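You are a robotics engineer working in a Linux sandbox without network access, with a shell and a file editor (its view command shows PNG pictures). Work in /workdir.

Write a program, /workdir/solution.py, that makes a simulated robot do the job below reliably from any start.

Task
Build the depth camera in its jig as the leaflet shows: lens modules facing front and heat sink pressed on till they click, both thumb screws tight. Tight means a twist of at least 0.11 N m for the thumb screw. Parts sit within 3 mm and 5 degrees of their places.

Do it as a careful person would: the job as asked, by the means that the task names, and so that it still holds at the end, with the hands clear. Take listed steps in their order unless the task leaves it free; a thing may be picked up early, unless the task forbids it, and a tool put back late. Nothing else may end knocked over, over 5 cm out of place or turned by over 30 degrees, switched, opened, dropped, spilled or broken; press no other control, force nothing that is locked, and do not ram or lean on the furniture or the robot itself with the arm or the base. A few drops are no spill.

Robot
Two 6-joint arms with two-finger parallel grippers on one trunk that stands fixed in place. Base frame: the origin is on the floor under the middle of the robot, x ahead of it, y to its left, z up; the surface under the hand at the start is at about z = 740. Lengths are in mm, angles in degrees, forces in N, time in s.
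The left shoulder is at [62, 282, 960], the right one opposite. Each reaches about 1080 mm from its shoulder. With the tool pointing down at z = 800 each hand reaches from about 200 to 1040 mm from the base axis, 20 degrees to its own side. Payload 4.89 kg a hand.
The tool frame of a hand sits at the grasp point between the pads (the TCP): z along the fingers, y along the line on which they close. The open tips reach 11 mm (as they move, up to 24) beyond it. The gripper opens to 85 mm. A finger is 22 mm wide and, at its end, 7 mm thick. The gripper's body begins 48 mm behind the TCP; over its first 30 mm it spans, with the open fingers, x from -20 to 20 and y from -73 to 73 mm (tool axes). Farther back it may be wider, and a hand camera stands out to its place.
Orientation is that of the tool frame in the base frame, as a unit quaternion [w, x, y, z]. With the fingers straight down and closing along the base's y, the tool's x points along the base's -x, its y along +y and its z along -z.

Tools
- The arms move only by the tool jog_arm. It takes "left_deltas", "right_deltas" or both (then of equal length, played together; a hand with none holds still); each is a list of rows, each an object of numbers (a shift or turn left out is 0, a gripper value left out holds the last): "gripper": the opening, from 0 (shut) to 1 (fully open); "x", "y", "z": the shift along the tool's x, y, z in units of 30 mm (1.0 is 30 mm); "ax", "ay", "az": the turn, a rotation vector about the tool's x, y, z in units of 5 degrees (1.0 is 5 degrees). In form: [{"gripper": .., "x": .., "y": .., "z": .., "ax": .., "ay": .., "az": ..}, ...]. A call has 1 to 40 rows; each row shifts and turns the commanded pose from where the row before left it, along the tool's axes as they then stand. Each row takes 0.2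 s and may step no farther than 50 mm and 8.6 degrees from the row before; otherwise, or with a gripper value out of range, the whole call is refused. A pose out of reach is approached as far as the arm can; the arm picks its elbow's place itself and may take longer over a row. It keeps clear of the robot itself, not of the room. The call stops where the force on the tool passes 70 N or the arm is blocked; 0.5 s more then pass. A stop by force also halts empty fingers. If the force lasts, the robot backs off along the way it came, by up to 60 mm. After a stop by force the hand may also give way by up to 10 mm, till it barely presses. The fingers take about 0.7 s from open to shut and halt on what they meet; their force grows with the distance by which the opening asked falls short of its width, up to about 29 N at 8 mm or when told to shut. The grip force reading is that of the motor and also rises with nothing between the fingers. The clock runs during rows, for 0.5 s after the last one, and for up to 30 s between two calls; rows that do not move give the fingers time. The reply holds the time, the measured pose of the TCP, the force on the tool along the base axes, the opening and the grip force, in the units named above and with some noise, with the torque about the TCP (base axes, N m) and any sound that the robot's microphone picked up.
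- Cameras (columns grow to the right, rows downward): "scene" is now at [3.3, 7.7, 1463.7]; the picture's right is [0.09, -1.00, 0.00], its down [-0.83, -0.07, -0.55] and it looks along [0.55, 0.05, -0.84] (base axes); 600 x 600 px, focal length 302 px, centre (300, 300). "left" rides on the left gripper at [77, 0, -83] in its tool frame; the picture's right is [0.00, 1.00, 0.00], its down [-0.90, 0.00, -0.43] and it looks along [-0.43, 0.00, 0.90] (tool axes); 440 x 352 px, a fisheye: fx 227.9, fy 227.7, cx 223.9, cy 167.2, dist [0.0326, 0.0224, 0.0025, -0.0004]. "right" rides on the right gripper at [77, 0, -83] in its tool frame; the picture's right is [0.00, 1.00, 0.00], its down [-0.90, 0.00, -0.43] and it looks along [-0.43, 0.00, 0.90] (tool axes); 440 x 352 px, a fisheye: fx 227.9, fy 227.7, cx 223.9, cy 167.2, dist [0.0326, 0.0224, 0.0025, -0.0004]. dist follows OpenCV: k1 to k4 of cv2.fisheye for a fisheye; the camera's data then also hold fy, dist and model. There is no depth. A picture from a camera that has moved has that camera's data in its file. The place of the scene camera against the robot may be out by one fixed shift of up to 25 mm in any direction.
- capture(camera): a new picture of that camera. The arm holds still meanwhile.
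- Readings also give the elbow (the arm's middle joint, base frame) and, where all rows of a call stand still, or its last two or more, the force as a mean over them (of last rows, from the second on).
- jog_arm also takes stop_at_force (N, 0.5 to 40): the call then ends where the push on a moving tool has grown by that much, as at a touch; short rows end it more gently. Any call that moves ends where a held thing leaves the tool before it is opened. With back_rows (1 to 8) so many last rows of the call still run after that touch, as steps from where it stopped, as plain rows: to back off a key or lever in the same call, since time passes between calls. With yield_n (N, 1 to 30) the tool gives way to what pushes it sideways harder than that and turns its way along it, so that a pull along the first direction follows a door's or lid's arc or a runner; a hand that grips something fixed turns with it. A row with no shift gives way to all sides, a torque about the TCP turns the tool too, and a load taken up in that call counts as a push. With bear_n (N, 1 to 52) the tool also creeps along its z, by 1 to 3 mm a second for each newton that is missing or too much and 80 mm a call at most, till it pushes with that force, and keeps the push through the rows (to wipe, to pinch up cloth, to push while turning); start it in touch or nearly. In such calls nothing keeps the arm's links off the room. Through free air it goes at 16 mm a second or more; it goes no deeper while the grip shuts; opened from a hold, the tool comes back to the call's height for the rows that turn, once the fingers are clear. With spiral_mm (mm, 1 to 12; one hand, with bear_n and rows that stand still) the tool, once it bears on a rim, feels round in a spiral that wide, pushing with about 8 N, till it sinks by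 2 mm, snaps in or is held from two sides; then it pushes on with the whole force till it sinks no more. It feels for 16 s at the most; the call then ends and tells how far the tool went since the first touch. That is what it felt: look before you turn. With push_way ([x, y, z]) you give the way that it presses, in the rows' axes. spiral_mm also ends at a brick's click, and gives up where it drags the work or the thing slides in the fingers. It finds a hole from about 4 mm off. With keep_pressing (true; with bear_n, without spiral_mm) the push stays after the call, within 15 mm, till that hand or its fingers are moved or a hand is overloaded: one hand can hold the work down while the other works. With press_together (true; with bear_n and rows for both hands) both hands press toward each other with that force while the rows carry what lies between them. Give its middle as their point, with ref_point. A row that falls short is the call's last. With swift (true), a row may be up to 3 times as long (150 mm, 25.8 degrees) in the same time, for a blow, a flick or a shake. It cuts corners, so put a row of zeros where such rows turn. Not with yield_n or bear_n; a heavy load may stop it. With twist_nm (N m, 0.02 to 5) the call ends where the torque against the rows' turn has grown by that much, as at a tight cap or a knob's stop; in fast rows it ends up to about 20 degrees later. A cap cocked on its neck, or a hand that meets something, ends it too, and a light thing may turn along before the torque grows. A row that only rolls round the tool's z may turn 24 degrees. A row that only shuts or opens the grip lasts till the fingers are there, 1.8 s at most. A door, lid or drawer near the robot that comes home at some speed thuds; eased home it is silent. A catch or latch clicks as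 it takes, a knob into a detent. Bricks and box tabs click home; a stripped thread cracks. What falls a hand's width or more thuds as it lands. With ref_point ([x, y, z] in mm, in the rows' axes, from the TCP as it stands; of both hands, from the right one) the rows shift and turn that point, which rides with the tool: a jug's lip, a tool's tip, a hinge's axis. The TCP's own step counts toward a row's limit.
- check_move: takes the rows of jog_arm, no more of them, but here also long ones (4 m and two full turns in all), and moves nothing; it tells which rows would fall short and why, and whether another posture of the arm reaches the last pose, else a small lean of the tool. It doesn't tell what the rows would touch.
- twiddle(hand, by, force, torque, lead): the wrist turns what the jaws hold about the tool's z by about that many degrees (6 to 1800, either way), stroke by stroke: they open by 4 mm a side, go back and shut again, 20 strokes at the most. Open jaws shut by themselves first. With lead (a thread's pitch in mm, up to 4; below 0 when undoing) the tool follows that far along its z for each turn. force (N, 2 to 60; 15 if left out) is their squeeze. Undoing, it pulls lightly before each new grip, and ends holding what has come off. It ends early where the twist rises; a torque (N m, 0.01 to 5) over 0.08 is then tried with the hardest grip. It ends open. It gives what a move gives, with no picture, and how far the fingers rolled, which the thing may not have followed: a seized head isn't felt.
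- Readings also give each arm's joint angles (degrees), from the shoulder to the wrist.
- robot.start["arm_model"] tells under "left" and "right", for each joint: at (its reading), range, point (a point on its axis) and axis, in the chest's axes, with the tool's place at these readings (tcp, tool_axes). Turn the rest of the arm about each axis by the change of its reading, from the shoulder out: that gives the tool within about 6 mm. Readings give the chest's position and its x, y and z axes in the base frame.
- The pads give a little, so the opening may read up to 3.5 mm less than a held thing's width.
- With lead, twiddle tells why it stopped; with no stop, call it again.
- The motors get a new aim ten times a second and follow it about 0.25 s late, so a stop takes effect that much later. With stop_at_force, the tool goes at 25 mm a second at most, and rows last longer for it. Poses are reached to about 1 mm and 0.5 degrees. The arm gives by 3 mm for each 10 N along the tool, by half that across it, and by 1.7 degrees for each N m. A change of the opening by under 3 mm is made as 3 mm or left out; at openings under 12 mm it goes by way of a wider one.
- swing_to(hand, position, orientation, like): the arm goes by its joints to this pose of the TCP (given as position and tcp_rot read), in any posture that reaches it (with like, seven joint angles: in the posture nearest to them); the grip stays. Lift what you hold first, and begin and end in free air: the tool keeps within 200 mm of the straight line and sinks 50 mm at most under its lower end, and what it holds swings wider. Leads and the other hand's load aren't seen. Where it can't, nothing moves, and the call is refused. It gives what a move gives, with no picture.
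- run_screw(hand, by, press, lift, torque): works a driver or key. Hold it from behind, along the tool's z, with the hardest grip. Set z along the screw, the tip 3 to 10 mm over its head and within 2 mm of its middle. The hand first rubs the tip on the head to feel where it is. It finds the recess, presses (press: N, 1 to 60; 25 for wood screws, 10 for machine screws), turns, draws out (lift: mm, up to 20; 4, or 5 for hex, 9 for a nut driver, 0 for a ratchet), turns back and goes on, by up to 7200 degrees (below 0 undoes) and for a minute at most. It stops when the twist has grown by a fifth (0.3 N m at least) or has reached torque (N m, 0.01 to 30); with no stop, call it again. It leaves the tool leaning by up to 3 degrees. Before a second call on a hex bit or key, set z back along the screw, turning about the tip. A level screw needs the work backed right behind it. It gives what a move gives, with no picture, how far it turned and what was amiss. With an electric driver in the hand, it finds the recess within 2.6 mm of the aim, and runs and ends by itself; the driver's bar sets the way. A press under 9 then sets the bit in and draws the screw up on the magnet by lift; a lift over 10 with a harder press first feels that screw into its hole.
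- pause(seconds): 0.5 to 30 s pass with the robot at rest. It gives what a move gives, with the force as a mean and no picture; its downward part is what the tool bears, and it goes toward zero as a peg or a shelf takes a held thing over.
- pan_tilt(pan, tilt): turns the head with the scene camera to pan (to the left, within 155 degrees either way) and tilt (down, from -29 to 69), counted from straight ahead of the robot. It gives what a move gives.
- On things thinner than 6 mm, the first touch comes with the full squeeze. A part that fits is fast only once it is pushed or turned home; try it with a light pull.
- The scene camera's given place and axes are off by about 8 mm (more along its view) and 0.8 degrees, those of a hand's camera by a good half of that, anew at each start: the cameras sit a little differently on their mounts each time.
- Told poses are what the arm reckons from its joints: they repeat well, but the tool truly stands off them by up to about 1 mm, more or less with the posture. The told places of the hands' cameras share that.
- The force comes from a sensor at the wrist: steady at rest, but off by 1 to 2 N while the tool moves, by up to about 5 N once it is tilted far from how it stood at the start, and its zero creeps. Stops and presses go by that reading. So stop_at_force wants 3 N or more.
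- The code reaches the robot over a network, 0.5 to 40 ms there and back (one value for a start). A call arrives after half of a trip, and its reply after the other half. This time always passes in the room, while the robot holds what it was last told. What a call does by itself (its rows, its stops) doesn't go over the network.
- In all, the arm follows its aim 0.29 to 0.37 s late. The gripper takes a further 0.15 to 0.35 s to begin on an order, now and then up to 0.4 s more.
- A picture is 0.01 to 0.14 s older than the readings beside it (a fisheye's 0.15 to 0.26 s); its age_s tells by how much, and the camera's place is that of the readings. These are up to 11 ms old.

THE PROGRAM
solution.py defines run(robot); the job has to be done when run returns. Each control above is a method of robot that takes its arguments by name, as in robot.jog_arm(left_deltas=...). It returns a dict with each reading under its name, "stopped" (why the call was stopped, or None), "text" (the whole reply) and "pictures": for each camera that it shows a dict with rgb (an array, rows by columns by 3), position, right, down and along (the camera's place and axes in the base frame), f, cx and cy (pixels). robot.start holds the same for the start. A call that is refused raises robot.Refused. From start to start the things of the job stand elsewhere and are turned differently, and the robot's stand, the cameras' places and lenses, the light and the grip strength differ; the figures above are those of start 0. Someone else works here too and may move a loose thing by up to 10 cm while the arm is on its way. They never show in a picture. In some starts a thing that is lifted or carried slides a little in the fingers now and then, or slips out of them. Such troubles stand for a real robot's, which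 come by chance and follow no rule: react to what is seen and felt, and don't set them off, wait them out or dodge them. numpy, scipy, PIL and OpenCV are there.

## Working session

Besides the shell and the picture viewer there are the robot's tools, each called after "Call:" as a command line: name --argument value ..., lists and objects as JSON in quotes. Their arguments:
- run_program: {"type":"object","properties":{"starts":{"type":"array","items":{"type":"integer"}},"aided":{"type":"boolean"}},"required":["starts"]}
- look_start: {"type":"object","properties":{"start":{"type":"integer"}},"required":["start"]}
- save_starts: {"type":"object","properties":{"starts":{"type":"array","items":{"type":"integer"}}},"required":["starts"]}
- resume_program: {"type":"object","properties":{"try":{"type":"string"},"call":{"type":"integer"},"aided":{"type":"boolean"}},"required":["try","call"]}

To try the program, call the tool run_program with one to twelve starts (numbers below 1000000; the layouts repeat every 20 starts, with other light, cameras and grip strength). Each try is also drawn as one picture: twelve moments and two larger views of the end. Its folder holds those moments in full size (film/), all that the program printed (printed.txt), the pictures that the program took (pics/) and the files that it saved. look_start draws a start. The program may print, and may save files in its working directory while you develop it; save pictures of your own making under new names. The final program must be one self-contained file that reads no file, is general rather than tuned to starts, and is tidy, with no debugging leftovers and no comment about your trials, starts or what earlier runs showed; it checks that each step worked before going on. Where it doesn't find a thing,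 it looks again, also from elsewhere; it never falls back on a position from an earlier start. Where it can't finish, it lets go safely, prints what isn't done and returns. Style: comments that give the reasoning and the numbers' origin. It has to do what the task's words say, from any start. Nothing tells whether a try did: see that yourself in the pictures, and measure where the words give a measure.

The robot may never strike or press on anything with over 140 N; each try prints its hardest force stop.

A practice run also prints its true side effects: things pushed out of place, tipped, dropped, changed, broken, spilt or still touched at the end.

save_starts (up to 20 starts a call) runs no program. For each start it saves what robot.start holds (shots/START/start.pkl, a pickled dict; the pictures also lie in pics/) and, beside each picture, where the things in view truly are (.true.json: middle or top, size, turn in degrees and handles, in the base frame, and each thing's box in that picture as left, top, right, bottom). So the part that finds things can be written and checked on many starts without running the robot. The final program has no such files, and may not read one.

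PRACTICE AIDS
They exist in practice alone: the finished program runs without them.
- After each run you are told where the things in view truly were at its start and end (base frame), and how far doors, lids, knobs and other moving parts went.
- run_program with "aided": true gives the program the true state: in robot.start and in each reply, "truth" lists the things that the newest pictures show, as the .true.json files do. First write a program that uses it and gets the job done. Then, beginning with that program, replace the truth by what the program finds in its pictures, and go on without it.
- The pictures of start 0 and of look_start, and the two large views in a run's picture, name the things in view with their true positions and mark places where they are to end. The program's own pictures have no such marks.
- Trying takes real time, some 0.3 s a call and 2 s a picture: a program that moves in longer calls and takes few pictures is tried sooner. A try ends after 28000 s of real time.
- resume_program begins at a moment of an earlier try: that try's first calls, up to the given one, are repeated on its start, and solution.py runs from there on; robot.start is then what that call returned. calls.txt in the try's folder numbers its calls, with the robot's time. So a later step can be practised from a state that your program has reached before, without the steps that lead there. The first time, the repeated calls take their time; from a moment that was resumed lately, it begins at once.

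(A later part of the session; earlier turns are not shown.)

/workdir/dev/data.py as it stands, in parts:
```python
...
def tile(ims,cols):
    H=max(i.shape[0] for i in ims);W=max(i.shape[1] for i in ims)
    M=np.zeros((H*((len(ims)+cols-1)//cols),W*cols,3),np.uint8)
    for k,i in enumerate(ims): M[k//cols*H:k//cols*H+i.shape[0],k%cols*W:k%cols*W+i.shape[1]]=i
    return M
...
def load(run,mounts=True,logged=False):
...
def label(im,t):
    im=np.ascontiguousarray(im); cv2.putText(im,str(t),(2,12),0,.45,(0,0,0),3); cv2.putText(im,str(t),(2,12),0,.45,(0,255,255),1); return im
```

```bash
cd /workdir && cat src/d_view.py src/f_arm.py
```

```text
# ---------------------------------------------------------------------------
# Pictures, and fitting shapes to their edges.
# ---------------------------------------------------------------------------
MOUNT = frame((77, 0, -83), (-0.430, 0, 0.903), (-0.903, 0, -0.430))    # a hand's camera in its tool frame


class View:
    """One picture of a hand camera, with all that tells where it was taken from."""

    def __init__(self, picture, arm):
        self.rgb = picture["rgb"]
        # Scaled to one mean brightness, so that edge strengths mean the same in any light.
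        self.image = self.rgb.astype(np.float32) * np.float32(140 / max(np.percentile(self.rgb, 70), 20))
        self.size = np.array(self.rgb.shape[1::-1])
        self.focal = np.array([picture["f"], picture["fy"]])
        self.centre = np.array([picture["cx"], picture["cy"]])
        self.dist = np.asarray(picture["dist"], float)
        self.told = frame(picture["position"], picture["along"], picture["down"])
        self.tool = self.told @ inv(MOUNT)
        self.arm, self.gap = arm, arm.gap
        self.hand = hand_shape(arm.gap)

    @property
    def pose(self):
        return self.told @ self.arm.mount_error

    def pixels(self, local):
        """Points in the camera's own frame to pixels, by OpenCV's fisheye model."""
        r = np.maximum(np.hypot(local[..., 0], local[..., 1]), 1e-9)
        t = np.arctan2(r, local[..., 2])
        bent = t * np.polyval([*self.dist[::-1], 1.0], t * t)
        return local[..., :2] * (bent / r)[..., None] * self.focal + self.centre

    def project(self, points):
        return self.pixels(apply(inv(self.pose), points))

    def rays(self, uv):
        m = (np.asarray(uv, float) - self.centre) / self.focal
        bent = np.maximum(np.linalg.norm(m, axis=-1), 1e-9)
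        t = bent
        for _ in range(10):
            t = bent / np.polyval([*self.dist[::-1], 1.0], t * t)
        local = np.concatenate([m * (np.sin(t) / bent)[..., None], np.cos(t)[..., None]], -1)
        return local @ self.pose[:3, :3].T

    def on_plane(self, uv, z):
        d, eye = self.rays(uv), self.pose[:3, 3]
        return eye + d * ((z - eye[2]) / np.minimum(d[..., 2], -1e-3))[..., None]

    def sees(self, points, others=(), margin=4):
        """Which points (base frame) are in the picture and hidden neither by the hand nor by the others."""
        uv, eye = self.project(points), self.pose[:3, 3]
        free = ((uv > margin) & (uv < self.size - 1 - margin)).all(1)
        for shape, T, grow in [(self.hand, self.tool, 1.2)] + [(s, T, -0.05) for s, T in others]:
            free &= ~shape.hides(apply(inv(T), points), apply(inv(T), eye), grow)
        return free

    def outline(self, shape, T, others=()):
        """The visible edge points of a shape: in its own frame, in the picture, and their directions there."""
        eye = apply(inv(T), self.pose[:3, 3])
        points, tangents = shape.edges(eye)
        placed = apply(T, points)
        uv = self.project(placed)
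        d = self.project(apply(T, points + tangents)) - uv
        keep = np.linalg.norm(d, axis=1) > 0.3 * self.focal[0] / np.linalg.norm(eye)    # not seen end on
        if shape is not self.hand:
            keep &= ~shape.hides(points, eye) & self.sees(placed, others)
        return points[keep], uv[keep], unit(d[keep])


def sample(image, uv, how=cv2.INTER_LINEAR):
    flat = np.asarray(uv, np.float32).reshape(-1, np.shape(uv)[-2], 2)
    values = cv2.remap(image, flat[..., 0], flat[..., 1], how, borderMode=cv2.BORDER_REPLICATE)
    return values.reshape(*np.shape(uv)[:-1], -1)


class Matches:
    """For each visible edge point of a shape, the colour step in the picture within reach pixels across it."""

    def __init__(self, view, shape, T, reach, others=()):
        self.view = view
        self.points, uv, along = view.outline(shape, T, others)
        self.normals = along[:, ::-1] * [-1, 1]
        self.offsets = self.weights = np.zeros(len(uv))
        self.found = uv
        if not len(uv):
            return
        s = np.arange(-reach - 1.5, reach + 1.51, 0.25)
        across = uv[:, None] + s[:, None] * self.normals[:, None]
        profile = sum(sample(view.image, across + k * along[:, None], cv2.INTER_CUBIC) for k in (-1.2, 0, 1.2)) / 3
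        slope = np.linalg.norm(ndimage.gaussian_filter1d(profile, 2, axis=1, order=1) * 4, axis=2)
        before, here, after = slope[:, :-2], slope[:, 1:-1], slope[:, 2:]
        peaks = (here >= before) & (here > after) & (np.abs(s[1:-1]) <= reach)
        merit = peaks * np.minimum(here, 25) * np.exp(-0.5 * (s[1:-1] / (0.6 * reach)) ** 2)
        best = np.arange(len(uv)), merit.argmax(1)
        a, b, c = before[best], here[best], after[best]
        # Grain alone makes steps of up to about 3 grey levels a pixel; from 15 on an edge is beyond doubt.
        self.weights = np.clip((b - 3) / 12, 0, 1) * (merit[best] > 0)
        top = s[1:-1][best[1]] + 0.125 * (a - c) / np.minimum(a - 2 * b + c, -1e-6)
        self.offsets = np.where(self.weights > 0, top, 0)
        self.found = uv + self.offsets[:, None] * self.normals

    def errors(self, in_camera):
        return ((self.view.pixels(apply(in_camera, self.points)) - self.found) * self.normals).sum(1)

    def agreement(self):
        return self.weights * np.exp(-0.5 * (self.offsets / 0.7) ** 2)


def improve(errors, x, weights, scale, sigmas):
    """One robust Gauss-Newton step on errors(x), with a pull of x towards zero as loose as sigmas."""
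    e = errors(x)
    J = np.stack([(errors(x + 0.01 * d) - e) / 0.01 for d in np.eye(len(x))], 1)
    pull, step = 1 / np.asarray(sigmas, float) ** 2, np.zeros(len(x))
    for _ in range(5):
        w = weights / (1 + ((e + J @ step) / scale) ** 2) ** 2
        step = -np.linalg.solve(J.T @ (J * w[:, None]) + np.diag(pull), J.T @ (w * e) + pull * x)
    return x + step


def fit(shape, guess, views, sigmas, reaches=(3, 2, 1.5, 1.2), others=(), about=None):
    """Moves a shape onto its edges in the views. Gives the pose and the share of the edges that agree.

    sigmas are the shifts and turns to be expected, in the frame about (the guess itself if none is given).
    """
    about = guess if about is None else about
    own, x = inv(about) @ guess, np.zeros(6)
    cameras = [inv(view.pose) @ about for view in views]
    for reach in reaches:
        sets = [Matches(view, shape, about @ motion(x) @ own, reach, others) for view in views]

        def errors(x):
            T = motion(x) @ own
            return np.concatenate([m.errors(camera @ T) for m, camera in zip(sets, cameras)])

        x = improve(errors, x, np.concatenate([m.weights for m in sets]), 0.5 * reach, sigmas)
    T = about @ motion(x) @ own
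    return T, agreement(shape, T, views, others)


def agreement(shape, T, views, others=()):
    shares = np.concatenate([Matches(view, shape, T, 1.5, others).agreement() for view in views])
    return shares.sum() / (len(shares) + 8)    # a few chance hits on a mostly hidden shape must not count


def calibrate(arm, views, case):
    """Finds how the camera truly sits on the hand, and the case as this arm reckons it, from views of the case."""
    x = np.zeros(12)
    for reach in (6, 5, 4, 3, 2, 1.5, 1.2, 1.2):
        sets = [Matches(view, CASE, case @ motion(x[6:]), reach) for view in views]

        def errors(x):
            mount, T = motion(x[:6]), case @ motion(x[6:])
            return np.concatenate([m.errors(inv(m.view.told @ mount) @ T) for m in sets])

        # The task gives the mount's error as about 4 mm and half a degree.
        x = improve(errors, x, np.concatenate([m.weights for m in sets]), 0.5 * reach,
                    [4, 4, 4, 0.5, 0.5, 0.5, 20, 20, 1, 0.3, 0.3, 10])
        arm.mount_error = motion(x[:6])
    case = case @ motion(x[6:])
    return case, agreement(CASE, case, views)


# ---------------------------------------------------------------------------
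# The arms.
# ---------------------------------------------------------------------------
FULL_GAP = 85.0
FINGERS_DOWN = turn(y=180)     # the task's "straight down" pose: the camera is on the robot's side
GIVE = 0.5                     # mm that the arm gives for each newton, as measured when it presses down


class Trouble(Exception):
    """A step did not come out as it should."""


def hand_down(position, bearing=0.0, lean=0.0):
    """The tool pointing down, its camera looking towards that heading; a lean above 0 raises the camera."""
    return shift(*position) @ turn(z=bearing) @ FINGERS_DOWN @ turn(y=lean)


class Arm:
    def __init__(self, robot, side, state):
        self.robot, self.side, self.state = robot, side, state
        self.sign = 1 if side == "left" else -1
        # The TCP's reading stands off the camera's told place by a fixed fraction of a mm. The camera's counts.
        told = robot.start["pictures"][side]
        self.bias = (frame(told["position"], told["along"], told["down"]) @ inv(MOUNT))[:3, 3] - state[side + "_position"]
        self.aim = self.pose    # the commanded pose, which the rows of jog_arm build on
        self.mount_error = np.eye(4)
        self.base_joint = np.array(robot.start["arm_model"][side]["point"][0][:2])
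        self.heard = ""

    @property
    def pose(self):
        w, x, y, z = self.state[self.side + "_tcp_rot"]
        return pose(self.state[self.side + "_position"] + self.bias, Rotation.from_quat([x, y, z, w]).as_matrix())

    @property
    def gap(self):
        return self.state[self.side + "_finger_gap"]

    @property
    def force(self):
        return np.array(self.state.get(self.side + "_mean force", self.state[self.side + "_ft_force"]))

    def call(self, control, **arguments):
        reply = getattr(self.robot, control)(**arguments)
        if "clock" in reply:
            self.state.clear()
            self.state.update(reply)
        self.heard += reply["text"]
        return reply

    def look(self):
        return View(self.call("capture", camera=self.side)["pictures"][self.side], self)

    def split(self, T):
        """A tool pose as its lean (a rotation vector) and its heading, counted from the middle of the wrist's range."""
        z = -T[:3, 2]
        lean = unit(np.cross(UP, z)) * angle(UP, z)
        bearing = heading(-(turn(*-lean) @ T)[:3, 0])
        return lean, wrap(bearing - self.middle(T[:3, 3]))

    def middle(self, position):
        """The heading of the arm's plane, at which the last joint reads 0. The wrist stands 134 mm off that plane."""
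        out = position[:2] - self.base_joint
        return heading(out) + self.sign * np.degrees(np.arcsin(134 / max(np.linalg.norm(out), 200)))

    def path(self, start, goal, step):
        """Poses along a straight line. The turn goes the way that keeps the last joint within its 175 degrees."""
        (lean0, roll0), (lean1, roll1) = self.split(start), self.split(goal)
        a, b = start[:3, 3], goal[:3, 3]
        bearing0, bearing1 = roll0 + self.middle(a), roll1 + self.middle(b)
        turning = np.linalg.norm(lean1 - lean0) + abs(bearing1 - bearing0)
        n = int(max(np.linalg.norm(b - a) / step, turning / 8)) + 1
        return [shift(*(a + t * (b - a))) @ turn(*(lean0 + t * (lean1 - lean0)))
                @ turn(z=bearing0 + t * (bearing1 - bearing0)) @ FINGERS_DOWN for t in np.arange(1, n + 1) / n]

    def rows(self, poses):
        steps = [inv(a) @ b for a, b in zip([self.aim] + poses, poses)]
        return [dict(zip(("x", "y", "z", "ax", "ay", "az"), map(float, [*(s[:3, 3] / 30), *(rotvec(s) / 5)])))
                for s in steps]

    def play(self, poses, gap=None, **options):
        """Runs through the poses. Gives the reason if the robot stopped on the way."""
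        for i in range(0, len(poses), 40):
            part = poses[i:i + 40]
            rows = self.rows(part)
            if gap is not None and i == 0:
                rows[0]["gripper"] = float(np.clip(gap / FULL_GAP, 0, 1))
            stopped = self.call("jog_arm", **{self.side + "_deltas": rows}, **options)["stopped"]
            self.aim = self.pose if stopped else part[-1]
            if stopped:
                return stopped
        return None

    def move(self, *goals, step=45.0, gap=None, **options):
        """Moves through free air, by way of each goal."""
        poses, start = [], self.aim
        for goal in goals:
            poses += self.path(poses[-1] if poses else start, goal, step)
        # Two rows of rest: the arm follows 0.37 s late at the worst, and a picture may be 0.26 s old.
        stopped = self.play(poses + poses[-1:] * 2, gap, **options)
        if apart(start, self.aim)[0] > 8 and apart(self.aim, self.pose)[0] > 0.5:
            self.aim = self.pose    # errors in the commanded pose must not add up
        return stopped

    def grip(self, gap):
        self.play([self.aim], gap)
        return self.gap
```

```bash
cd /workdir && cat dev/dbg.py dev/tl.py dev/data.py dev/c1.py dev/c2.py dev/t3.py
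```

```text
# ---- dev only
import json as _json, time as _time
_LOG=open('calls.jsonl','w') if not globals().get('OFFLINE') else None
_call=Arm.call
def _logged(self,control,**a):
    import sys
    t=_time.time(); r=_call(self,control,**a)
    f=sys._getframe(1); names=[]
    while f and len(names)<7: names.append(f.f_code.co_name); f=f.f_back
    d={k:v for k,v in r.items() if k not in('pictures',)}
    d.update(control=control,side=self.side,stack=names,aim=self.aim.round(4).tolist(),mount=self.mount_error.round(5).tolist(),gap=self.gap,real=_time.time()-t,
             args={k:(len(v) if k.endswith('deltas') else v) for k,v in a.items()},tag=getattr(self,'tag',None))
    _LOG.write(_json.dumps(d,default=lambda o:np.asarray(o).tolist())+'\n'); _LOG.flush()
    for line in r['text'].split('\n'):
        if not line.startswith(('clock','left_','right_','chest','head pan','left joints','right joints')) and line.strip() and line!='taken': print('   >>',r.get('clock'),line[:300])
    return r
if _LOG: Arm.call=_logged
def fmt(T): return '%s %s'%(np.round(T[:3,3],2).tolist(),np.round(rotvec(T),2).tolist())

class Resumed:
    def __init__(s,robot):
        s.r=robot; st=dict(robot.start)
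        if len(st.get('pictures',{}))<3:
            st=dict(robot.pause(seconds=.5)); st['pictures']={}; tr={}
            for c in('scene','left','right'):
                r=robot.capture(camera=c); st['pictures'][c]=r['pictures'][c]
                for t in r.get('truth',[]): tr[t['name'],str(t.get('centre'))]=t
            st['truth']=list(tr.values())
            st['arm_model']={h:{'point':[[60,y,0]]} for h,y in(('left',420),('right',-420))}
        s.start=st
    def __getattr__(s,n): return getattr(s.r,n)


SH=dict(board=board_shape(),lens=lens_shape(),sink=sink_shape(),plate=plate_shape(),cover=cover_shape(),screw=screw_shape())
def looking(arm,P,bearing,lean,d,off=(0,0)):
    T=hand_down((0,0,0),bearing,lean); C=T@MOUNT
    T[:3,3]=np.array(P)-C[:3,3]-C[:3,:3]@[off[0],off[1],d]; return T
def st(arm,tag,case=None):
    print(tag,'z %.2f aimz %.2f'%(arm.pose[2,3],arm.aim[2,3]),'dxy',np.round(arm.pose[:2,3]-arm.aim[:2,3],2),'F',arm.force,'gap',arm.gap,arm.state[arm.side+'_finger_force'])
def calib(arm,case):
    vs=[]
    for b,l,d in((0,0,210),(75*arm.sign*-1,-20,175),(75*arm.sign,20,185),(0,-25,175)):
        arm.move(looking(arm,case[:3,3]+[0,0,18],b,l,d,(0,-15))); vs.append(arm.look())
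    case,sc=calibrate(arm,vs,case); print('calib',fmt(case),sc,fmt(arm.mount_error))
    for v in vs: print(fmt(inv(case)@fit(CASE,case,[v],[3]*6)[0]))
    return case
def locate(arm,sh,T,bearing,d=170):
    vs=[]
    for l in(-22,12):
        arm.move(looking(arm,T[:3,3],bearing,l,d,(0,-10))); vs.append(arm.look())
    T,sc=fit(sh,T,vs,[5,5,5,8,8,5],(6,4,3,2,1.5,1.2)); print('located',fmt(T),sc); return T
def pick(arm,sh,T,G,w,big):
    goal=T@G
    arm.move(shift(z=45)@goal,gap=w+16)
    v=arm.look(); T2,sc=fit(sh,T,[v],[1,1,.3,.3,.3,1]); print('hover',fmt(inv(T)@T2),sc); T=T2; goal=T@G
    arm.move(goal,step=15); st(arm,'down')
    arm.grip(0); st(arm,'gripped')
    H=inv(arm.pose)@T
    arm.move(shift(z=70)@goal,step=20); st(arm,'lifted')
    return H
def inhand(arm,sh,H,v,big):
    T,sc=fit(sh,v.tool@H,[v],[2,2,2 if big else .3,1,2,2],about=v.tool@shift(z=20))
    H2=inv(v.tool)@T; print('inhand',fmt(H2),'change',fmt(inv(H)@H2),sc); return H2
def lower(arm,goal,n=8,top=6,dz=1.2):
    arm.move(shift(z=top)@goal,step=10); st(arm,'above'); f0=arm.force
    for i in range(n):
        arm.play([shift(z=-dz)@arm.aim]*3); print('  h %.2f'%(arm.pose[2,3]-goal[2,3]),end=' '); st(arm,'')
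        if abs(arm.force[2]-f0[2])>lower.limit: break
import sys,glob,json,os,pickle,time
sys.path.insert(0,'/workdir/dev')
from logs import *
OFFLINE=True
for _f in sorted(glob.glob('/workdir/src/*.py')): exec(compile(open(_f).read(),_f,'exec'))
def fmt(T): return '%s %s'%(np.round(T[:3,3],2).tolist(),np.round(rotvec(T),2).tolist())
def tile(ims,cols):
    H=max(i.shape[0] for i in ims);W=max(i.shape[1] for i in ims)
    M=np.zeros((H*((len(ims)+cols-1)//cols),W*cols,3),np.uint8)
    for k,i in enumerate(ims): M[k//cols*H:k//cols*H+i.shape[0],k%cols*W:k%cols*W+i.shape[1]]=i
    return M
class FakeArm:
    def __init__(s,side): s.side=side; s.gap=85; s.mount_error=np.eye(4); s.sign=1 if side=='left' else -1
def rundir(s): return [d for d in glob.glob(f'/workdir/runs/0*_start{s}') if d.split('/')[-1][:3] in('009','010','011')][0]
def load(run,mounts=True,logged=False):
    s=None
    if isinstance(run,int): s=run; run=rundir(run)
    arms={k:FakeArm(k) for k in('left','right')}; V=[]
    for c,f in caps(run):
        p=json.load(open(f[:-4]+'.json')); p['rgb']=cv2.imread(f)[...,::-1].copy(); a=arms[c['side']]; a.gap=c['gap']
        if logged: a.mount_error=np.array(c['mount'])
        v=View(p,a); v.tag=c['tag'] or ''; v.truth=c.get('truth',[]); v.name=f.split('/')[-1][:-4]; v.stack=c['stack']; v.file=f; V.append(v)
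    if mounts and s is not None and os.path.exists('/workdir/dev/mounts.pkl'):
        M=pickle.load(open('/workdir/dev/mounts.pkl','rb'))
        for k in arms: arms[k].mount_error,arms[k].case=M[s,k]
    return arms,V
def true(V,name):
    return [t for v in V for t in v.truth if t['name']==name]
def overlay(v,shape,T,sc=4,pad=8,reach=1.5,others=(),size=None,dots=True):
    m=Matches(v,shape,T,reach,others); q=v.project(apply(T,m.points))
    if not len(q): return np.zeros((10,10,3),np.uint8)
    lo=np.maximum(q.min(0).astype(int)-pad,0); hi=q.max(0).astype(int)+pad
    if size: sc=size/max(hi-lo)
    im=cv2.resize((255*(v.rgb[lo[1]:hi[1],lo[0]:hi[0],::-1]/255.)**.7).astype(np.uint8),None,fx=sc,fy=sc,interpolation=cv2.INTER_CUBIC)
    if dots:
        for p,ww in zip(q,m.agreement()): cv2.circle(im,tuple(((p-lo+.5)*sc*16-8).astype(int)),14,(0,255,0) if ww>.3 else (0,0,255),-1,cv2.LINE_AA,4)
    return im[::-1,::-1].copy()
def label(im,t):
    im=np.ascontiguousarray(im); cv2.putText(im,str(t),(2,12),0,.45,(0,0,0),3); cv2.putText(im,str(t),(2,12),0,.45,(0,255,255),1); return im
exec(open('/workdir/dev/data.py').read())
M={}
for s in range(20):
    arms,V=load(s,False); C=true(V,'camera case')[0]['centre']; C=shift(C[0],C[1],750)@turn(z=-90)
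    for k,a in arms.items():
        vs=[v for v in V if v.tag=='calib' and v.arm is a]
        t=time.time(); case,sc=calibrate(a,vs,C@shift(2,-1)); M[s,k]=(a.mount_error,case)
        print(s,k,fmt(inv(C)@case),'%.2f'%sc,fmt(a.mount_error),[v.gap for v in vs],'%.1fs'%(time.time()-t))
pickle.dump(M,open('dev/mounts.pkl','wb'))
exec(open('/workdir/dev/data.py').read())
def bench(v):
    px=cv2.blur(v.rgb.astype(np.float32),(5,5))[::3,::3].reshape(-1,3); px=px[(px.min(1)>70)&(px.max(1)<245)]
    c=np.log(px[:,[0,2]]/px[:,[1]])
    H,ex,ey=np.histogram2d(c[:,0],c[:,1],40,[[-.2,.2],[-.2,.2]]); H=ndimage.gaussian_filter(H,1); i,j=np.unravel_index(H.argmax(),H.shape)
    near=np.hypot(c[:,0]-ex[i]-.005,c[:,1]-ey[j]-.005)<.025
    return np.median(px[near],0)
S={}
rng=np.random.default_rng(0)
for s in range(20):
    arms,V=load(s)
    for a in arms.values():
        vs=[v for v in V if v.arm is a]; B=[bench(v) for v in vs if v.tag in('first','calib','survey')]; a.white=np.median(B,0)
        print(s,a.side,a.white,np.round([b.mean() for b in B]),np.round([np.log(b[0]/b[2]) for b in B],2))
        for v in vs:
            for t in v.truth:
                n=t['name']
                if 'size' not in t or t.get('tilt',0)>5 or not(v.tag=='survey' or n in v.tag or n=='camera case' and v.tag=='calib' or n=='parts pad'): continue
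                T=shift(*t['centre'])@turn(z=t['yaw']); U=rng.uniform(-1,1,(40,3))
                P={'lens module':U*[6,5,6]+[0,3,0],'heat sink':U*[14,6,6],'face plate':U*[42,0,2]+[0,0,13],'camera cover':U*[45,55,0]-[0,0,2],'thumb screw':U*[4,4,3]+[0,0,5],'circuit board':U*[38,5,0]+[0,-9,-6],
                   'camera case':U*[45,55,0]-[0,0,14],'parts pad':U*[100,90,0]+[0,0,745-t['centre'][2]]}.get(n)
                if P is None: continue
                P=apply(T,P); ok=v.sees(P)
                if ok.sum()<20: continue
                S.setdefault(n,[]).append(sample(v.rgb.astype(np.float32),v.project(P[ok])[None])[0]/a.white)
pickle.dump(S,open('/tmp/S.pkl','wb'))
ims=[]
for n,l in S.items():
    c=np.vstack(l); q=np.log(c+.1); u=q[:,0]-q[:,1]; w=q[:,2]-q[:,1]; L=c.max(1)
    row=[]
    for X,Y,rg in ((u,w,[[-1.2,1.4],[-1.4,1.2]]),(u-w,L,[[-1.3,1.3],[0,1.8]])):
        H=np.histogram2d(X,Y,260,rg)[0].T[::-1]; im=cv2.applyColorMap((255*(H/H.max())**.3).astype(np.uint8),cv2.COLORMAP_INFERNO)
        for g in np.arange(-1.2,1.81,.2):
            x=int((g-rg[0][0])/(rg[0][1]-rg[0][0])*260); y=259-int((g-rg[1][0])/(rg[1][1]-rg[1][0])*260); col=(0,160,0) if abs(g)<.01 else (60,60,60)
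            o=im.copy(); cv2.line(o,(x,0),(x,260),col,1); cv2.line(o,(0,y),(260,y),col,1); im=np.maximum(im,o)
        row.append(im)
    ims.append(label(cv2.resize(np.hstack(row),None,fx=1.2,fy=1.2),n))
cv2.imwrite('v/m.png',tile(ims,3))
def run(robot):
    state=dict(robot.start); L,R=Arm(robot,'left',state),Arm(robot,'right',state)
    truth={}
    for t in robot.start['truth']: truth[t['name'],str(t.get('centre'))]=t
    tr=list(truth.values())
    C=np.array([t for t in tr if t['name']=='camera case'][0]['centre'],float)
    def shot(arm,T,tag,gap=None):
        s=arm.move(T,gap=gap); arm.tag=tag
        if s: print('STOP',tag,s)
        arm.look(); arm.tag=None
    def over(x,y): return looking(L,(x,y,1060),0,15,0)
    R.move(hand_down((420,-480,1000)))
    shot(L,over(600,30),'first')
    for arm in (L,R):
        k=arm.sign
        for b,l,z,g in ((90*k*-1,0,880,85),(0,0,880,85),(0,-25,850,20),(90*k,0,880,85)):
            T=hand_down(C*[1,1,0]+[0,0,z]+level(b)*(15 if l==0 else 0),b,l)
            shot(arm,T,'calib',g)
        shot(arm,over(C[0]-90,C[1]+k*140),'survey',85)
        shot(arm,over(C[0]-40,C[1]+k*330),'survey')
        names=('circuit board','lens module','heat sink') if k>0 else ('face plate','camera cover','thumb screw')
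        order=1
        for t in [t for t in tr if t['name'] in names]:
            P=np.array(t['centre'],float); big=t['name'] in('circuit board','camera cover')
            for b,l in ((-45,-15),(0,12),(45,-15))[::order]:
                T=looking(arm,P,b,l,185 if big else 170,(0,-15)); T[2,3]=max(T[2,3],815)
                shot(arm,T,'close:%s:%s'%(t['name'],t['centre']))
            order=-order
            if t['tilt']>17 and robot.start['clock']==0 and (t['name']=='lens module' or t['tilt']>100):
                for b in (-80,-25,25,80)[::order]:
                    T=looking(arm,P,b,-32,135,(0,-15)); T[2,3]=max(T[2,3],800)
                    arm.move(shift(z=40)@arm.aim,shift(z=40)@T)
                    shot(arm,T,'low:%s:%s'%(t['name'],t['centre']))
                arm.move(shift(z=50)@arm.aim); order=-order
        arm.move(shift(z=80)@arm.aim,hand_down((420,480*k,1000)))
```

```bash
cd /workdir && cat dev/t1.py dev/t2.py dev/logs.py tl.py mont.py crop.py; python3 tl.py | head -80; ls runs; ls runs/009_start0 runs/009_start0/pics | head -70
```

```text
SH=dict(board=board_shape(),lens=lens_shape(),sink=sink_shape(),plate=plate_shape(),cover=cover_shape(),screw=screw_shape())
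def looking(arm,P,bearing,lean,d,off=(0,0)):
    T=hand_down((0,0,0),bearing,lean); C=T@arm.told_mount
    T[:3,3]=np.array(P)-C[:3,3]-C[:3,:3]@[off[0],off[1],d]; return T
def st(arm,tag,case=None):
    print(tag,'z %.2f aimz %.2f'%(arm.pose[2,3],arm.aim[2,3]),'dxy',np.round(arm.pose[:2,3]-arm.aim[:2,3],2),'F',arm.force,'gap',arm.gap,arm.state[arm.side+'_finger_force'])
def calib(arm,case):
    vs=[]
    for b,l,d in((0,0,210),(75*arm.sign*-1,22,175),(75*arm.sign,-15,185),(0,25,175)):
        arm.move(looking(arm,case[:3,3]+[0,0,18],b,l,d,(0,-15))); vs.append(arm.look())
        print(fmt(inv(arm.pose)@vs[-1].told))
    case,sc=calibrate(arm,vs,case); print('calib',fmt(case),sc,fmt(arm.mount_error))
    for v in vs: print(fmt(inv(case)@fit(CASE,case,[v],[3]*6)[0]))
    return case
def locate(arm,sh,T,bearing,d=170):
    vs=[]
    for l in(25,-10):
        arm.move(looking(arm,T[:3,3],bearing,l,d,(0,-10))); vs.append(arm.look())
    T,sc=fit(sh,T,vs,[5,5,5,8,8,5],(6,4,3,2,1.5,1.2)); print('located',fmt(T),sc); return T
def pick(arm,sh,T,G,w,big):
    goal=T@G
    arm.move(shift(z=45)@goal,gap=w+16)
    v=arm.look(); T2,sc=fit(sh,T,[v],[1,1,.3,.3,.3,1]); print('hover',fmt(inv(T)@T2),sc); T=T2; goal=T@G
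    arm.move(goal,step=15); st(arm,'down')
    arm.grip(0); st(arm,'gripped')
    H=inv(arm.pose)@T
    arm.move(shift(z=70)@goal,step=20); st(arm,'lifted')
    return H
def inhand(arm,sh,H,v,big):
    T,sc=fit(sh,v.tool@H,[v],[2,2,2 if big else .3,1,2,2],about=v.tool@shift(z=20))
    H2=inv(v.tool)@T; print('inhand',fmt(H2),'change',fmt(inv(H)@H2),sc); return H2
def lower(arm,goal,n=8,top=6,dz=1.2):
    arm.move(shift(z=top)@goal,step=10); st(arm,'above'); f0=arm.force
    for i in range(n):
        arm.play([shift(z=-dz)@arm.aim]*3); print('  h %.2f'%(arm.pose[2,3]-goal[2,3]),end=' '); st(arm,'')
        if abs(arm.force[2]-f0[2])>lower.limit: break
def run(robot):
    state=dict(robot.start); L,R=Arm(robot,'left',state),Arm(robot,'right',state)
    tr=robot.start['truth']
    def TT(n,z0,i=0,dy=0):
        t=sorted([t for t in tr if t['name']==n],key=lambda t:t['centre'][1])[i]
        return shift(t['centre'][0],t['centre'][1],t['foot_top_z'][0]+z0)@turn(z=t['yaw'])@shift(y=dy)
    R.move(hand_down((420,-480,1000)))
    case=calib(L,TT('camera case',0))
    # finger tips on the bench
    p=case[:3,3]+[-130,0,0]
    L.move(hand_down((p[0],p[1],800)),gap=20); lower.limit=6; lower(L,hand_down((p[0],p[1],740+tip_reach(20))),top=4)
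    L.move(hand_down((p[0],p[1],880)),gap=85)
    T=TT('circuit board',0); T=locate(L,SH['board'],T,28)
    G=shift(0,4,CAN_TOP-10+tip_reach(12))@FINGERS_DOWN
    if L.split(T@G)[1]**2>L.split(T@G@turn(z=180))[1]**2: G=G@turn(z=180)
    H=pick(L,SH['board'],T,G,12,True)
    H=inhand(L,SH['board'],H,L.look(),True)
    L.move(shift(z=45)@case@BOARD_IN_CASE@inv(H)); v=L.look()
    H=inhand(L,SH['board'],H,v,True)
    c2,sc=fit(CASE,case,[v],[1,1,.5,.1,.1,.3],others=[(SH['board'],v.tool@H)]); print('case',fmt(inv(case)@c2),sc)
    L.move(shift(z=15)@c2@BOARD_IN_CASE@inv(H),step=15)
    lower(L,c2@BOARD_IN_CASE@inv(H),n=16,top=10)
    L.grip(20); L.move(shift(z=60)@L.aim,step=15)
    B=locate(L,SH['board'],case@BOARD_IN_CASE,0,175); print('board in case',fmt(inv(case)@B))
    for i,(name,flip) in enumerate((('red',0),('blue',0),('yellow',0),('heat sink',0))):
        lens=i<3; sh=SH['lens' if lens else 'sink']
        T=TT('lens module',0,i,3) if lens else TT('heat sink',0)
        G=shift(0,-2.8,6+tip_reach(22))@FINGERS_DOWN if lens else shift(0,0,7+tip_reach(36))@turn(z=90)@FINGERS_DOWN
        if L.split(T@G)[1]**2>L.split(T@G@turn(z=180))[1]**2: G=G@turn(z=180)
        L.move(shift(z=30)@L.aim,gap=85)
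        T=locate(L,sh,T,heading(-(T@G)[:3,0]),160)
        H=pick(L,sh,T,G,22 if lens else 36,False)
        H=inhand(L,sh,H,L.look(),False)
        seat=shift(*SOCKETS[name],BOARD_TOP)
        L.move(shift(z=70)@B@seat@inv(H),shift(z=30)@B@seat@inv(H)); v=L.look()
        H=inhand(L,sh,H,v,False)
        B2,sc=fit(SH['board'],B,[v],[1,1,.3,.1,.1,.5],others=[(sh,v.tool@H),(CASE,case)]); print('board',fmt(inv(B)@B2),sc)
        lower.limit=22; lower(L,B2@seat@inv(H),n=14,top=5)
        L.play([shift(z=5)@L.aim]*3); st(L,'eased')
        L.grip(L.gap+5); L.move(shift(z=60)@L.aim,step=15)
    L.move(looking(L,B[:3,3],0,0,175),gap=85); L.look()
def run(robot):
    robot=Resumed(robot)
    state=dict(robot.start); L,R=Arm(robot,'left',state),Arm(robot,'right',state)
    L.move(hand_down((420,480,1000)))
    case=calib(R,shift(595,-70,750)@turn(z=-90))
    def best(T,G):
        return G@turn(z=180) if R.split(T@G)[1]**2>R.split(T@G@turn(z=180))[1]**2 else G
    # plate
    sh=SH['plate']; T=locate(R,sh,shift(463,-279,745)@turn(z=-82),8,170)
    G=best(T,shift(0,0,31.2-6.5+tip_reach(4))@FINGERS_DOWN)
    H=pick(R,sh,T,G,4,False); H=inhand(R,sh,H,R.look(),False)
    R.move(shift(z=70)@case@PLATE_IN_CASE@inv(H),shift(z=42)@case@PLATE_IN_CASE@inv(H)); v=R.look()
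    H=inhand(R,sh,H,v,False)
    c2,sc=fit(CASE,case,[v],[1,1,.5,.1,.1,.3],others=[(sh,v.tool@H)]); print('case',fmt(inv(case)@c2),sc)
    lower.limit=6; lower(R,c2@PLATE_IN_CASE@inv(H),n=14,top=33,dz=2.7)
    R.play([shift(z=1.5)@R.aim]*2); R.grip(14); R.move(shift(z=60)@R.aim,step=15)
    R.move(R.aim,gap=85)
    T=locate(R,sh,case@PLATE_IN_CASE,0,170); print('plate in case',fmt(inv(case)@T))
    # cover
    sh=SH['cover']; R.move(shift(z=40)@R.aim)
    T=locate(R,sh,shift(641.8,-247.75,750.7)@turn(-.54,5,7),60,190)
    G=best(T,shift(0,-2,2.5+tip_reach(15))@turn(z=90)@FINGERS_DOWN)
    H=pick(R,sh,T,G,15,True); H=inhand(R,sh,H,R.look(),True)
    R.move(shift(z=60)@case@COVER_IN_CASE@inv(H))
    # look at the cover's underside with the other hand
    L.move(looking(L,case[:3,3]+[0,0,85],-90,-60,260)); L.look(); L.move(hand_down((420,480,1000)))
    R.move(shift(z=30)@case@COVER_IN_CASE@inv(H)); v=R.look()
    H=inhand(R,sh,H,v,True)
    c2,sc=fit(CASE,case,[v],[1,1,.5,.1,.1,.3],others=[(sh,v.tool@H)]); print('case',fmt(inv(case)@c2),sc)
    lower.limit=8; lower(R,c2@COVER_IN_CASE@inv(H),n=10,top=8,dz=1.5)
    R.play([shift(z=3)@R.aim]*2); R.grip(26); R.move(shift(z=60)@R.aim,step=15); R.move(R.aim,gap=85)
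    cov=locate(R,sh,case@COVER_IN_CASE,0,180); print('cover in case',fmt(inv(case)@cov))
    # first screw
    sh=SH['screw']; R.move(shift(z=40)@R.aim)
    T=locate(R,sh,shift(552,-373,761),0,160); T=shift(*T[:3,3])
    G=shift(z=3+tip_reach(18))@FINGERS_DOWN
    H=pick(R,sh,T,G,18,False); H=inhand(R,sh,H,R.look(),False)
    seat=shift(*apply(cov,(*POSTS[1],0)))
    R.move(shift(z=70)@seat@inv(H),shift(z=30)@seat@inv(H)); v=R.look(); H=inhand(R,sh,H,v,False)
    c2,sc=fit(SH['cover'],cov,[v],[1,1,.3,.1,.1,.3],others=[(sh,v.tool@H)]); print('cover',fmt(inv(cov)@c2),sc)
    seat=shift(*apply(c2,(*POSTS[1],0)))
    goal=hand_down(seat[:3,3]-(FINGERS_DOWN@H)[:3,3])
    lower.limit=5; lower(R,goal,n=10,top=12,dz=1.5)
    for i in range(3):
        r=R.call('twiddle',hand='right',by=720,force=15,torque=.16,lead=.8); R.aim=R.pose; st(R,'twiddled'); print('h',R.pose[2,3]-goal[2,3], r['stopped'],{k:v for k,v in r.items() if not k.startswith(('left','chest','text','truth'))})
        R.look()
import json,glob,sys,numpy as np,cv2
def calls(run): return [json.loads(l) for l in open(run+'/calls.jsonl')]
def caps(run):
    C=[c for c in calls(run) if c['control']=='capture']
    F=[f for f in sorted(glob.glob(run+'/pics/*.png'),key=lambda f:int(f.split('/')[-1].split('_')[0])) if not f.split('/')[-1].startswith('000_')]
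    return list(zip(C,F[len(F)-len(C):]))
import json,sys
for s in range(20):
    seen={}
    for c in ('scene','left','right'):
        for t in json.load(open(f'shots/{s}/pics/000_{c}.true.json'))['things']:
            if 'size' in t: seen[(t['name'],tuple(t['centre']))]=t
    print('--',s)
    for k in sorted(seen):
        t=seen[k]
        if 'plug' in k[0]: continue
        print('  %-14s'%k[0],[int(v) for v in t['centre']],'y',int(t['yaw']),'t',t['tilt'],[int(v) for v in t['foot_top_z']], {a:b for a,b in t.items() if a not in('name','centre','yaw','tilt','foot_top_z','size','box')} or '')
import cv2,sys,numpy as np
# mont.py out scale cols [rot] files
out,sc,cols=sys.argv[1],float(sys.argv[2]),int(sys.argv[3]); fs=sys.argv[4:]
rot=fs[0]=='rot'
if rot: fs=fs[1:]
ims=[]
for f in fs:
    i=cv2.imread(f)
    if rot: i=i[::-1,::-1]
    i=cv2.resize(i,None,fx=sc,fy=sc,interpolation=cv2.INTER_CUBIC if sc>=1 else cv2.INTER_AREA)
    cv2.putText(i,f.split('/')[-1][:-4],(2,12),0,.45,(0,255,255),1); ims.append(i)
H=max(i.shape[0] for i in ims);W=max(i.shape[1] for i in ims)
M=np.zeros((H*((len(ims)+cols-1)//cols),W*cols,3),np.uint8)
for k,i in enumerate(ims): M[k//cols*H:k//cols*H+i.shape[0],k%cols*W:k%cols*W+i.shape[1]]=i
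cv2.imwrite(out,M)
import cv2,sys,numpy as np
# crop.py out scale cols w h files[@cx,cy]   (pictures turned by 180 degrees; cx,cy in the turned picture)
out,sc,cols,w,h=sys.argv[1],float(sys.argv[2]),int(sys.argv[3]),int(sys.argv[4]),int(sys.argv[5]); ims=[]
for f in sys.argv[6:]:
    c=(220,180)
    if '@' in f: f,c=f.split('@'); c=tuple(map(int,c.split(',')))
    i=cv2.imread(f)[::-1,::-1]
    i=cv2.getRectSubPix(np.ascontiguousarray(i),(w,h),(c[0]+.5*(1-w%2),c[1]+.5*(1-h%2)))
    i=(255*(i/255.)**.75).astype(np.uint8)
    i=cv2.resize(i,None,fx=sc,fy=sc,interpolation=cv2.INTER_CUBIC)
    cv2.putText(i,f.split('/')[-1][:-4],(2,12),0,.45,(0,255,255),1); ims.append(i)
H,W=ims[0].shape[:2]
M=np.zeros((H*((len(ims)+cols-1)//cols),W*cols,3),np.uint8)
for k,i in enumerate(ims): M[k//cols*H:k//cols*H+H,k%cols*W:k%cols*W+W]=i
cv2.imwrite(out,M)
-- 0
  camera case    [695, 30, 768] y -90 t 0 [750, 786] 
  camera cover   [709, -136, 754] y 173 t 3 [740, 768] 
  circuit board  [773, 349, 751] y -80 t 4 [740, 763] 
  face plate     [554, -164, 761] y -93 t 0 [745, 776] 
  heat sink      [689, 344, 754] y -96 t 0 [745, 763] 
  lens module    [558, 3, 749] y 88 t 0 [740, 759] 
  lens module    [578, 273, 754] y -133 t 0 [745, 764] 
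  lens module    [586, 354, 754] y -96 t 0 [745, 764] 
  parts pad      [627, -199, 750] y -93 t 0 [740, 761] 
  parts pad      [642, 283, 746] y -96 t 0 [740, 753] 
  thumb screw    [635, -251, 754] y -33 t 90 [741, 766] 
  thumb screw    [674, -248, 756] y 145 t 0 [745, 768] 
-- 1
  camera case    [645, 30, 768] y -90 t 0 [750, 786] 
  camera cover   [487, -32, 753] y 123 t 3 [739, 767] 
  circuit board  [617, 172, 755] y -169 t 9 [740, 769] 
  face plate     [523, -206, 761] y -89 t 0 [745, 776] 
  heat sink      [636, 357, 754] y -81 t 0 [745, 763] 
  lens module    [534, 340, 754] y -81 t 0 [745, 764] 
  lens module    [545, 276, 754] y -81 t 0 [745, 764] 
  lens module    [551, 162, 754] y 10 t 0 [745, 764] 
  parts pad      [598, -235, 750] y -89 t 0 [740, 761] 
  parts pad      [607, 286, 746] y -81 t 0 [740, 753] 
  thumb screw    [599, -310, 763] y 91 t 0 [752, 775] 
  thumb screw    [671, -332, 754] y 31 t 90 [743, 764] 
-- 2
  camera case    [695, -20, 768] y -90 t 0 [750, 786] 
  camera cover   [721, -201, 755] y -80 t 0 [745, 765] 
  camera leaflet [950, -86, 873] y -83 t 0 [740, 1005] 
  circuit board  [642, 176, 761] y 53 t 0 [753, 769] 
  face plate     [586, -233, 761] y -96 t 0 [745, 776] 
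  heat sink      [659, 268, 754] y -98 t 0 [745, 763] 
  lens module    [540, 153, 754] y -98 t 0 [745, 764] 
  lens module    [549, 217, 754] y -98 t 0 [745, 764] 
  lens module    [573, 298, 754] y -2 t 0 [745, 764] 
  parts pad      [611, 209, 746] y -98 t 0 [740, 753] 
  parts pad      [658, -271, 750] y -96 t 0 [740, 761] 
  thumb screw    [661, -344, 763] y 38 t 1 [752, 775] 
  thumb screw    [729, -332, 756] y -98 t 0 [745, 768] 
-- 3
  camera case    [545, -20, 768] y -90 t 0 [750, 786] 
  camera cover   [510, -225, 755] y -52 t 0 [745, 765] 
  camera leaflet [811, -59, 873] y -91 t 0 [740, 1005] 
  circuit board  [594, 150, 760] y -171 t 13 [740, 780] 
  face plate     [415, -259, 761] y -88 t 0 [745, 776] 
  heat sink      [560, 269, 754] y 99 t 0 [745, 763] 
  lens module    [433, 139, 754] y 130 t 0 [745, 764] 
  lens module    [462, 243, 754] y -107 t 0 [745, 764] 
  lens module    [481, 305, 754] y -107 t 0 [745, 764] 
  parts pad      [491, -286, 750] y -88 t 0 [740, 761] 
  parts pad      [522, 225, 746] y -107 t 0 [740, 753] 
  thumb screw    [494, -361, 763] y 92 t 0 [752, 775] 
  thumb screw    [541, -340, 756] y -92 t 0 [745, 768] 
-- 4
  camera case    [695, 30, 768] y -90 t 0 [750, 786] 
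  camera cover   [721, -138, 755] y -80 t 0 [745, 765] 
  circuit board  [750, 469, 751] y -114 t 3 [740, 761] 
  face plate     [604, -177, 761] y -96 t 0 [745, 776] 
  heat sink      [733, 375, 754] y -154 t 0 [745, 763] 
  lens module    [601, 288, 754] y -81 t 0 [745, 764] 
  lens module    [605, 324, 754] y -97 t 0 [745, 764] 
  lens module    [612, 388, 754] y -97 t 0 [745, 764] 
  parts pad      [667, 316, 746] y -97 t 0 [740, 753] 
  parts pad      [675, -214, 750] y -96 t 0 [740, 761] 
  thumb screw    [667, -289, 763] y 84 t 0 [752, 775] 
  thumb screw    [731, -346, 754] y 63 t 161 [739, 768] 
-- 5
  camera case    [545, 80, 768] y -90 t 0 [750, 786] 
  camera cover   [535, -94, 754] y 170 t 3 [740, 768] 
  camera leaflet [789, 163, 873] y -97 t 0 [740, 1005] 
  circuit board  [414, 105, 753] y -153 t 6 [740, 767] 
  face plate     [395, -147, 761] y -89 t 0 [745, 776] 
  heat sink      [551, 405, 754] y -108 t 0 [745, 763] 
  lens module    [393, 252, 749] y 1 t 90 [740, 758] 
  lens module    [428, 393, 754] y -4 t 0 [745, 764] 
  lens module    [453, 437, 754] y -108 t 0 [745, 764] 
  parts pad      [470, -176, 750] y -89 t 0 [740, 761] 
  parts pad      [492, 356, 746] y -108 t 0 [740, 753] 
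  thumb screw    [492, -208, 756] y -165 t 180 [745, 768] 
002_start1
003_start3
004_start19
005_start19
006_start19
007_start19
008_start19
009_start12
009_start13
009_start4
009_start5
010_start0
010_start1
010_start2
010_start3
010_start6
010_start7
010_start8
010_start9
011_start10
011_start11
011_start14
011_start15
011_start16
011_start17
011_start18
011_start19ls: cannot access 'runs/009_start0': No such file or directory
ls: cannot access 'runs/009_start0/pics': No such file or directory
```

View /workdir/start0/pics/000_scene.png

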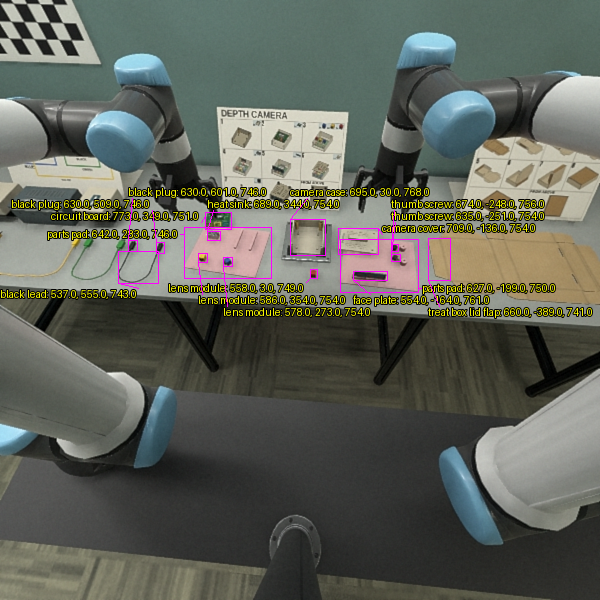

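```bash
cd /workdir && cat > /tmp/a.py <<'E'
exec(open('/workdir/dev/data.py').read())
arms,V=load(8)
print([(v.name,v.tag[:22]) for v in V])
vs=[v for v in V if v.tag in('first','survey')]+[v for v in V if v.tag=='calib'][:4]
cv2.imwrite('v/m.png',tile([label(v.rgb[::-1,::-1,::-1],v.name+v.tag) for v in vs],3))
E
python3 /tmp/a.py; python3 tl.py | awk '/^--/{s=$2} /lens|screw|board|cover|sink|plate/{ for(i=1;i<=NF;i++) if($i=="t" && $(i+1)>4) print s,$0}'
```

```text
[('004_left', 'first'), ('006_left', 'calib'), ('009_left', 'calib'), ('011_left', 'calib'), ('014_left', 'calib'), ('016_left', 'survey'), ('019_left', 'survey'), ('021_left', 'close:circuit board:[7'), ('024_left', 'close:circuit board:[7'), ('026_left', 'close:circuit board:[7'), ('028_left', 'close:lens module:[564'), ('031_left', 'close:lens module:[564'), ('033_left', 'close:lens module:[564'), ('037_left', 'low:lens module:[564.0'), ('041_left', 'low:lens module:[564.0'), ('044_left', 'low:lens module:[564.0'), ('048_left', 'low:lens module:[564.0'), ('052_left', 'close:lens module:[557'), ('054_left', 'close:lens module:[557'), ('057_left', 'close:lens module:[557'), ('059_left', 'close:lens module:[555'), ('061_left', 'close:lens module:[555'), ('064_left', 'close:lens module:[555'), ('066_left', 'close:heat sink:[659.0'), ('068_left', 'close:heat sink:[659.0'), ('071_left', 'close:heat sink:[659.0'), ('075_right', 'calib'), ('077_right', 'calib'), ('080_right', 'calib'), ('082_right', 'calib'), ('085_right', 'survey'), ('087_right', 'survey'), ('089_right', 'close:face plate:[489.'), ('092_right', 'close:face plate:[489.'), ('094_right', 'close:face plate:[489.'), ('096_right', 'close:camera cover:[63'), ('099_right', 'close:camera cover:[63'), ('101_right', 'close:camera cover:[63'), ('103_right',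 'close:thumb screw:[583'), ('106_right', 'close:thumb screw:[583'), ('108_right', 'close:thumb screw:[583'), ('110_right', 'close:thumb screw:[642'), ('113_right', 'close:thumb screw:[642'), ('115_right', 'close:thumb screw:[642')]
0   thumb screw    [635, -251, 754] y -33 t 90 [741, 766] 
1   circuit board  [617, 172, 755] y -169 t 9 [740, 769] 
1   thumb screw    [671, -332, 754] y 31 t 90 [743, 764] 
3   circuit board  [594, 150, 760] y -171 t 13 [740, 780] 
4   thumb screw    [731, -346, 754] y 63 t 161 [739, 768] 
5   circuit board  [414, 105, 753] y -153 t 6 [740, 767] 
5   lens module    [393, 252, 749] y 1 t 90 [740, 758] 
5   thumb screw    [492, -208, 756] y -165 t 180 [745, 768] 
6   circuit board  [459, 175, 753] y -63 t 5 [740, 766] 
8   circuit board  [720, 304, 755] y -26 t 10 [740, 771] 
8   lens module    [564, 217, 752] y -2 t 19 [740, 765] 
9   thumb screw    [640, -275, 754] y -33 t 90 [741, 766] 
10   circuit board  [557, 337, 751] y -68 t 5 [740, 763] 
12   circuit board  [773, 144, 756] y 138 t 12 [740, 773] 
12   lens module    [610, 168, 750] y -22 t 38 [736, 764] 
12   thumb screw    [668, -372, 749] y -174 t 90 [737, 761] 
13   thumb screw    [672, -392, 754] y 78 t 90 [743, 764] 
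14   circuit board  [698, 243, 759] y 70 t 11 [740, 778] 
16   circuit board  [724, 233, 758] y 90 t 15 [740, 777] 
16   lens module    [561, 176, 752] y -111 t 21 [740, 764] 
19   camera cover   [642, -247, 754] y 7 t 5 [740, 769] 
19   thumb screw    [637, -365, 754] y 96 t 90 [743, 764] 
```

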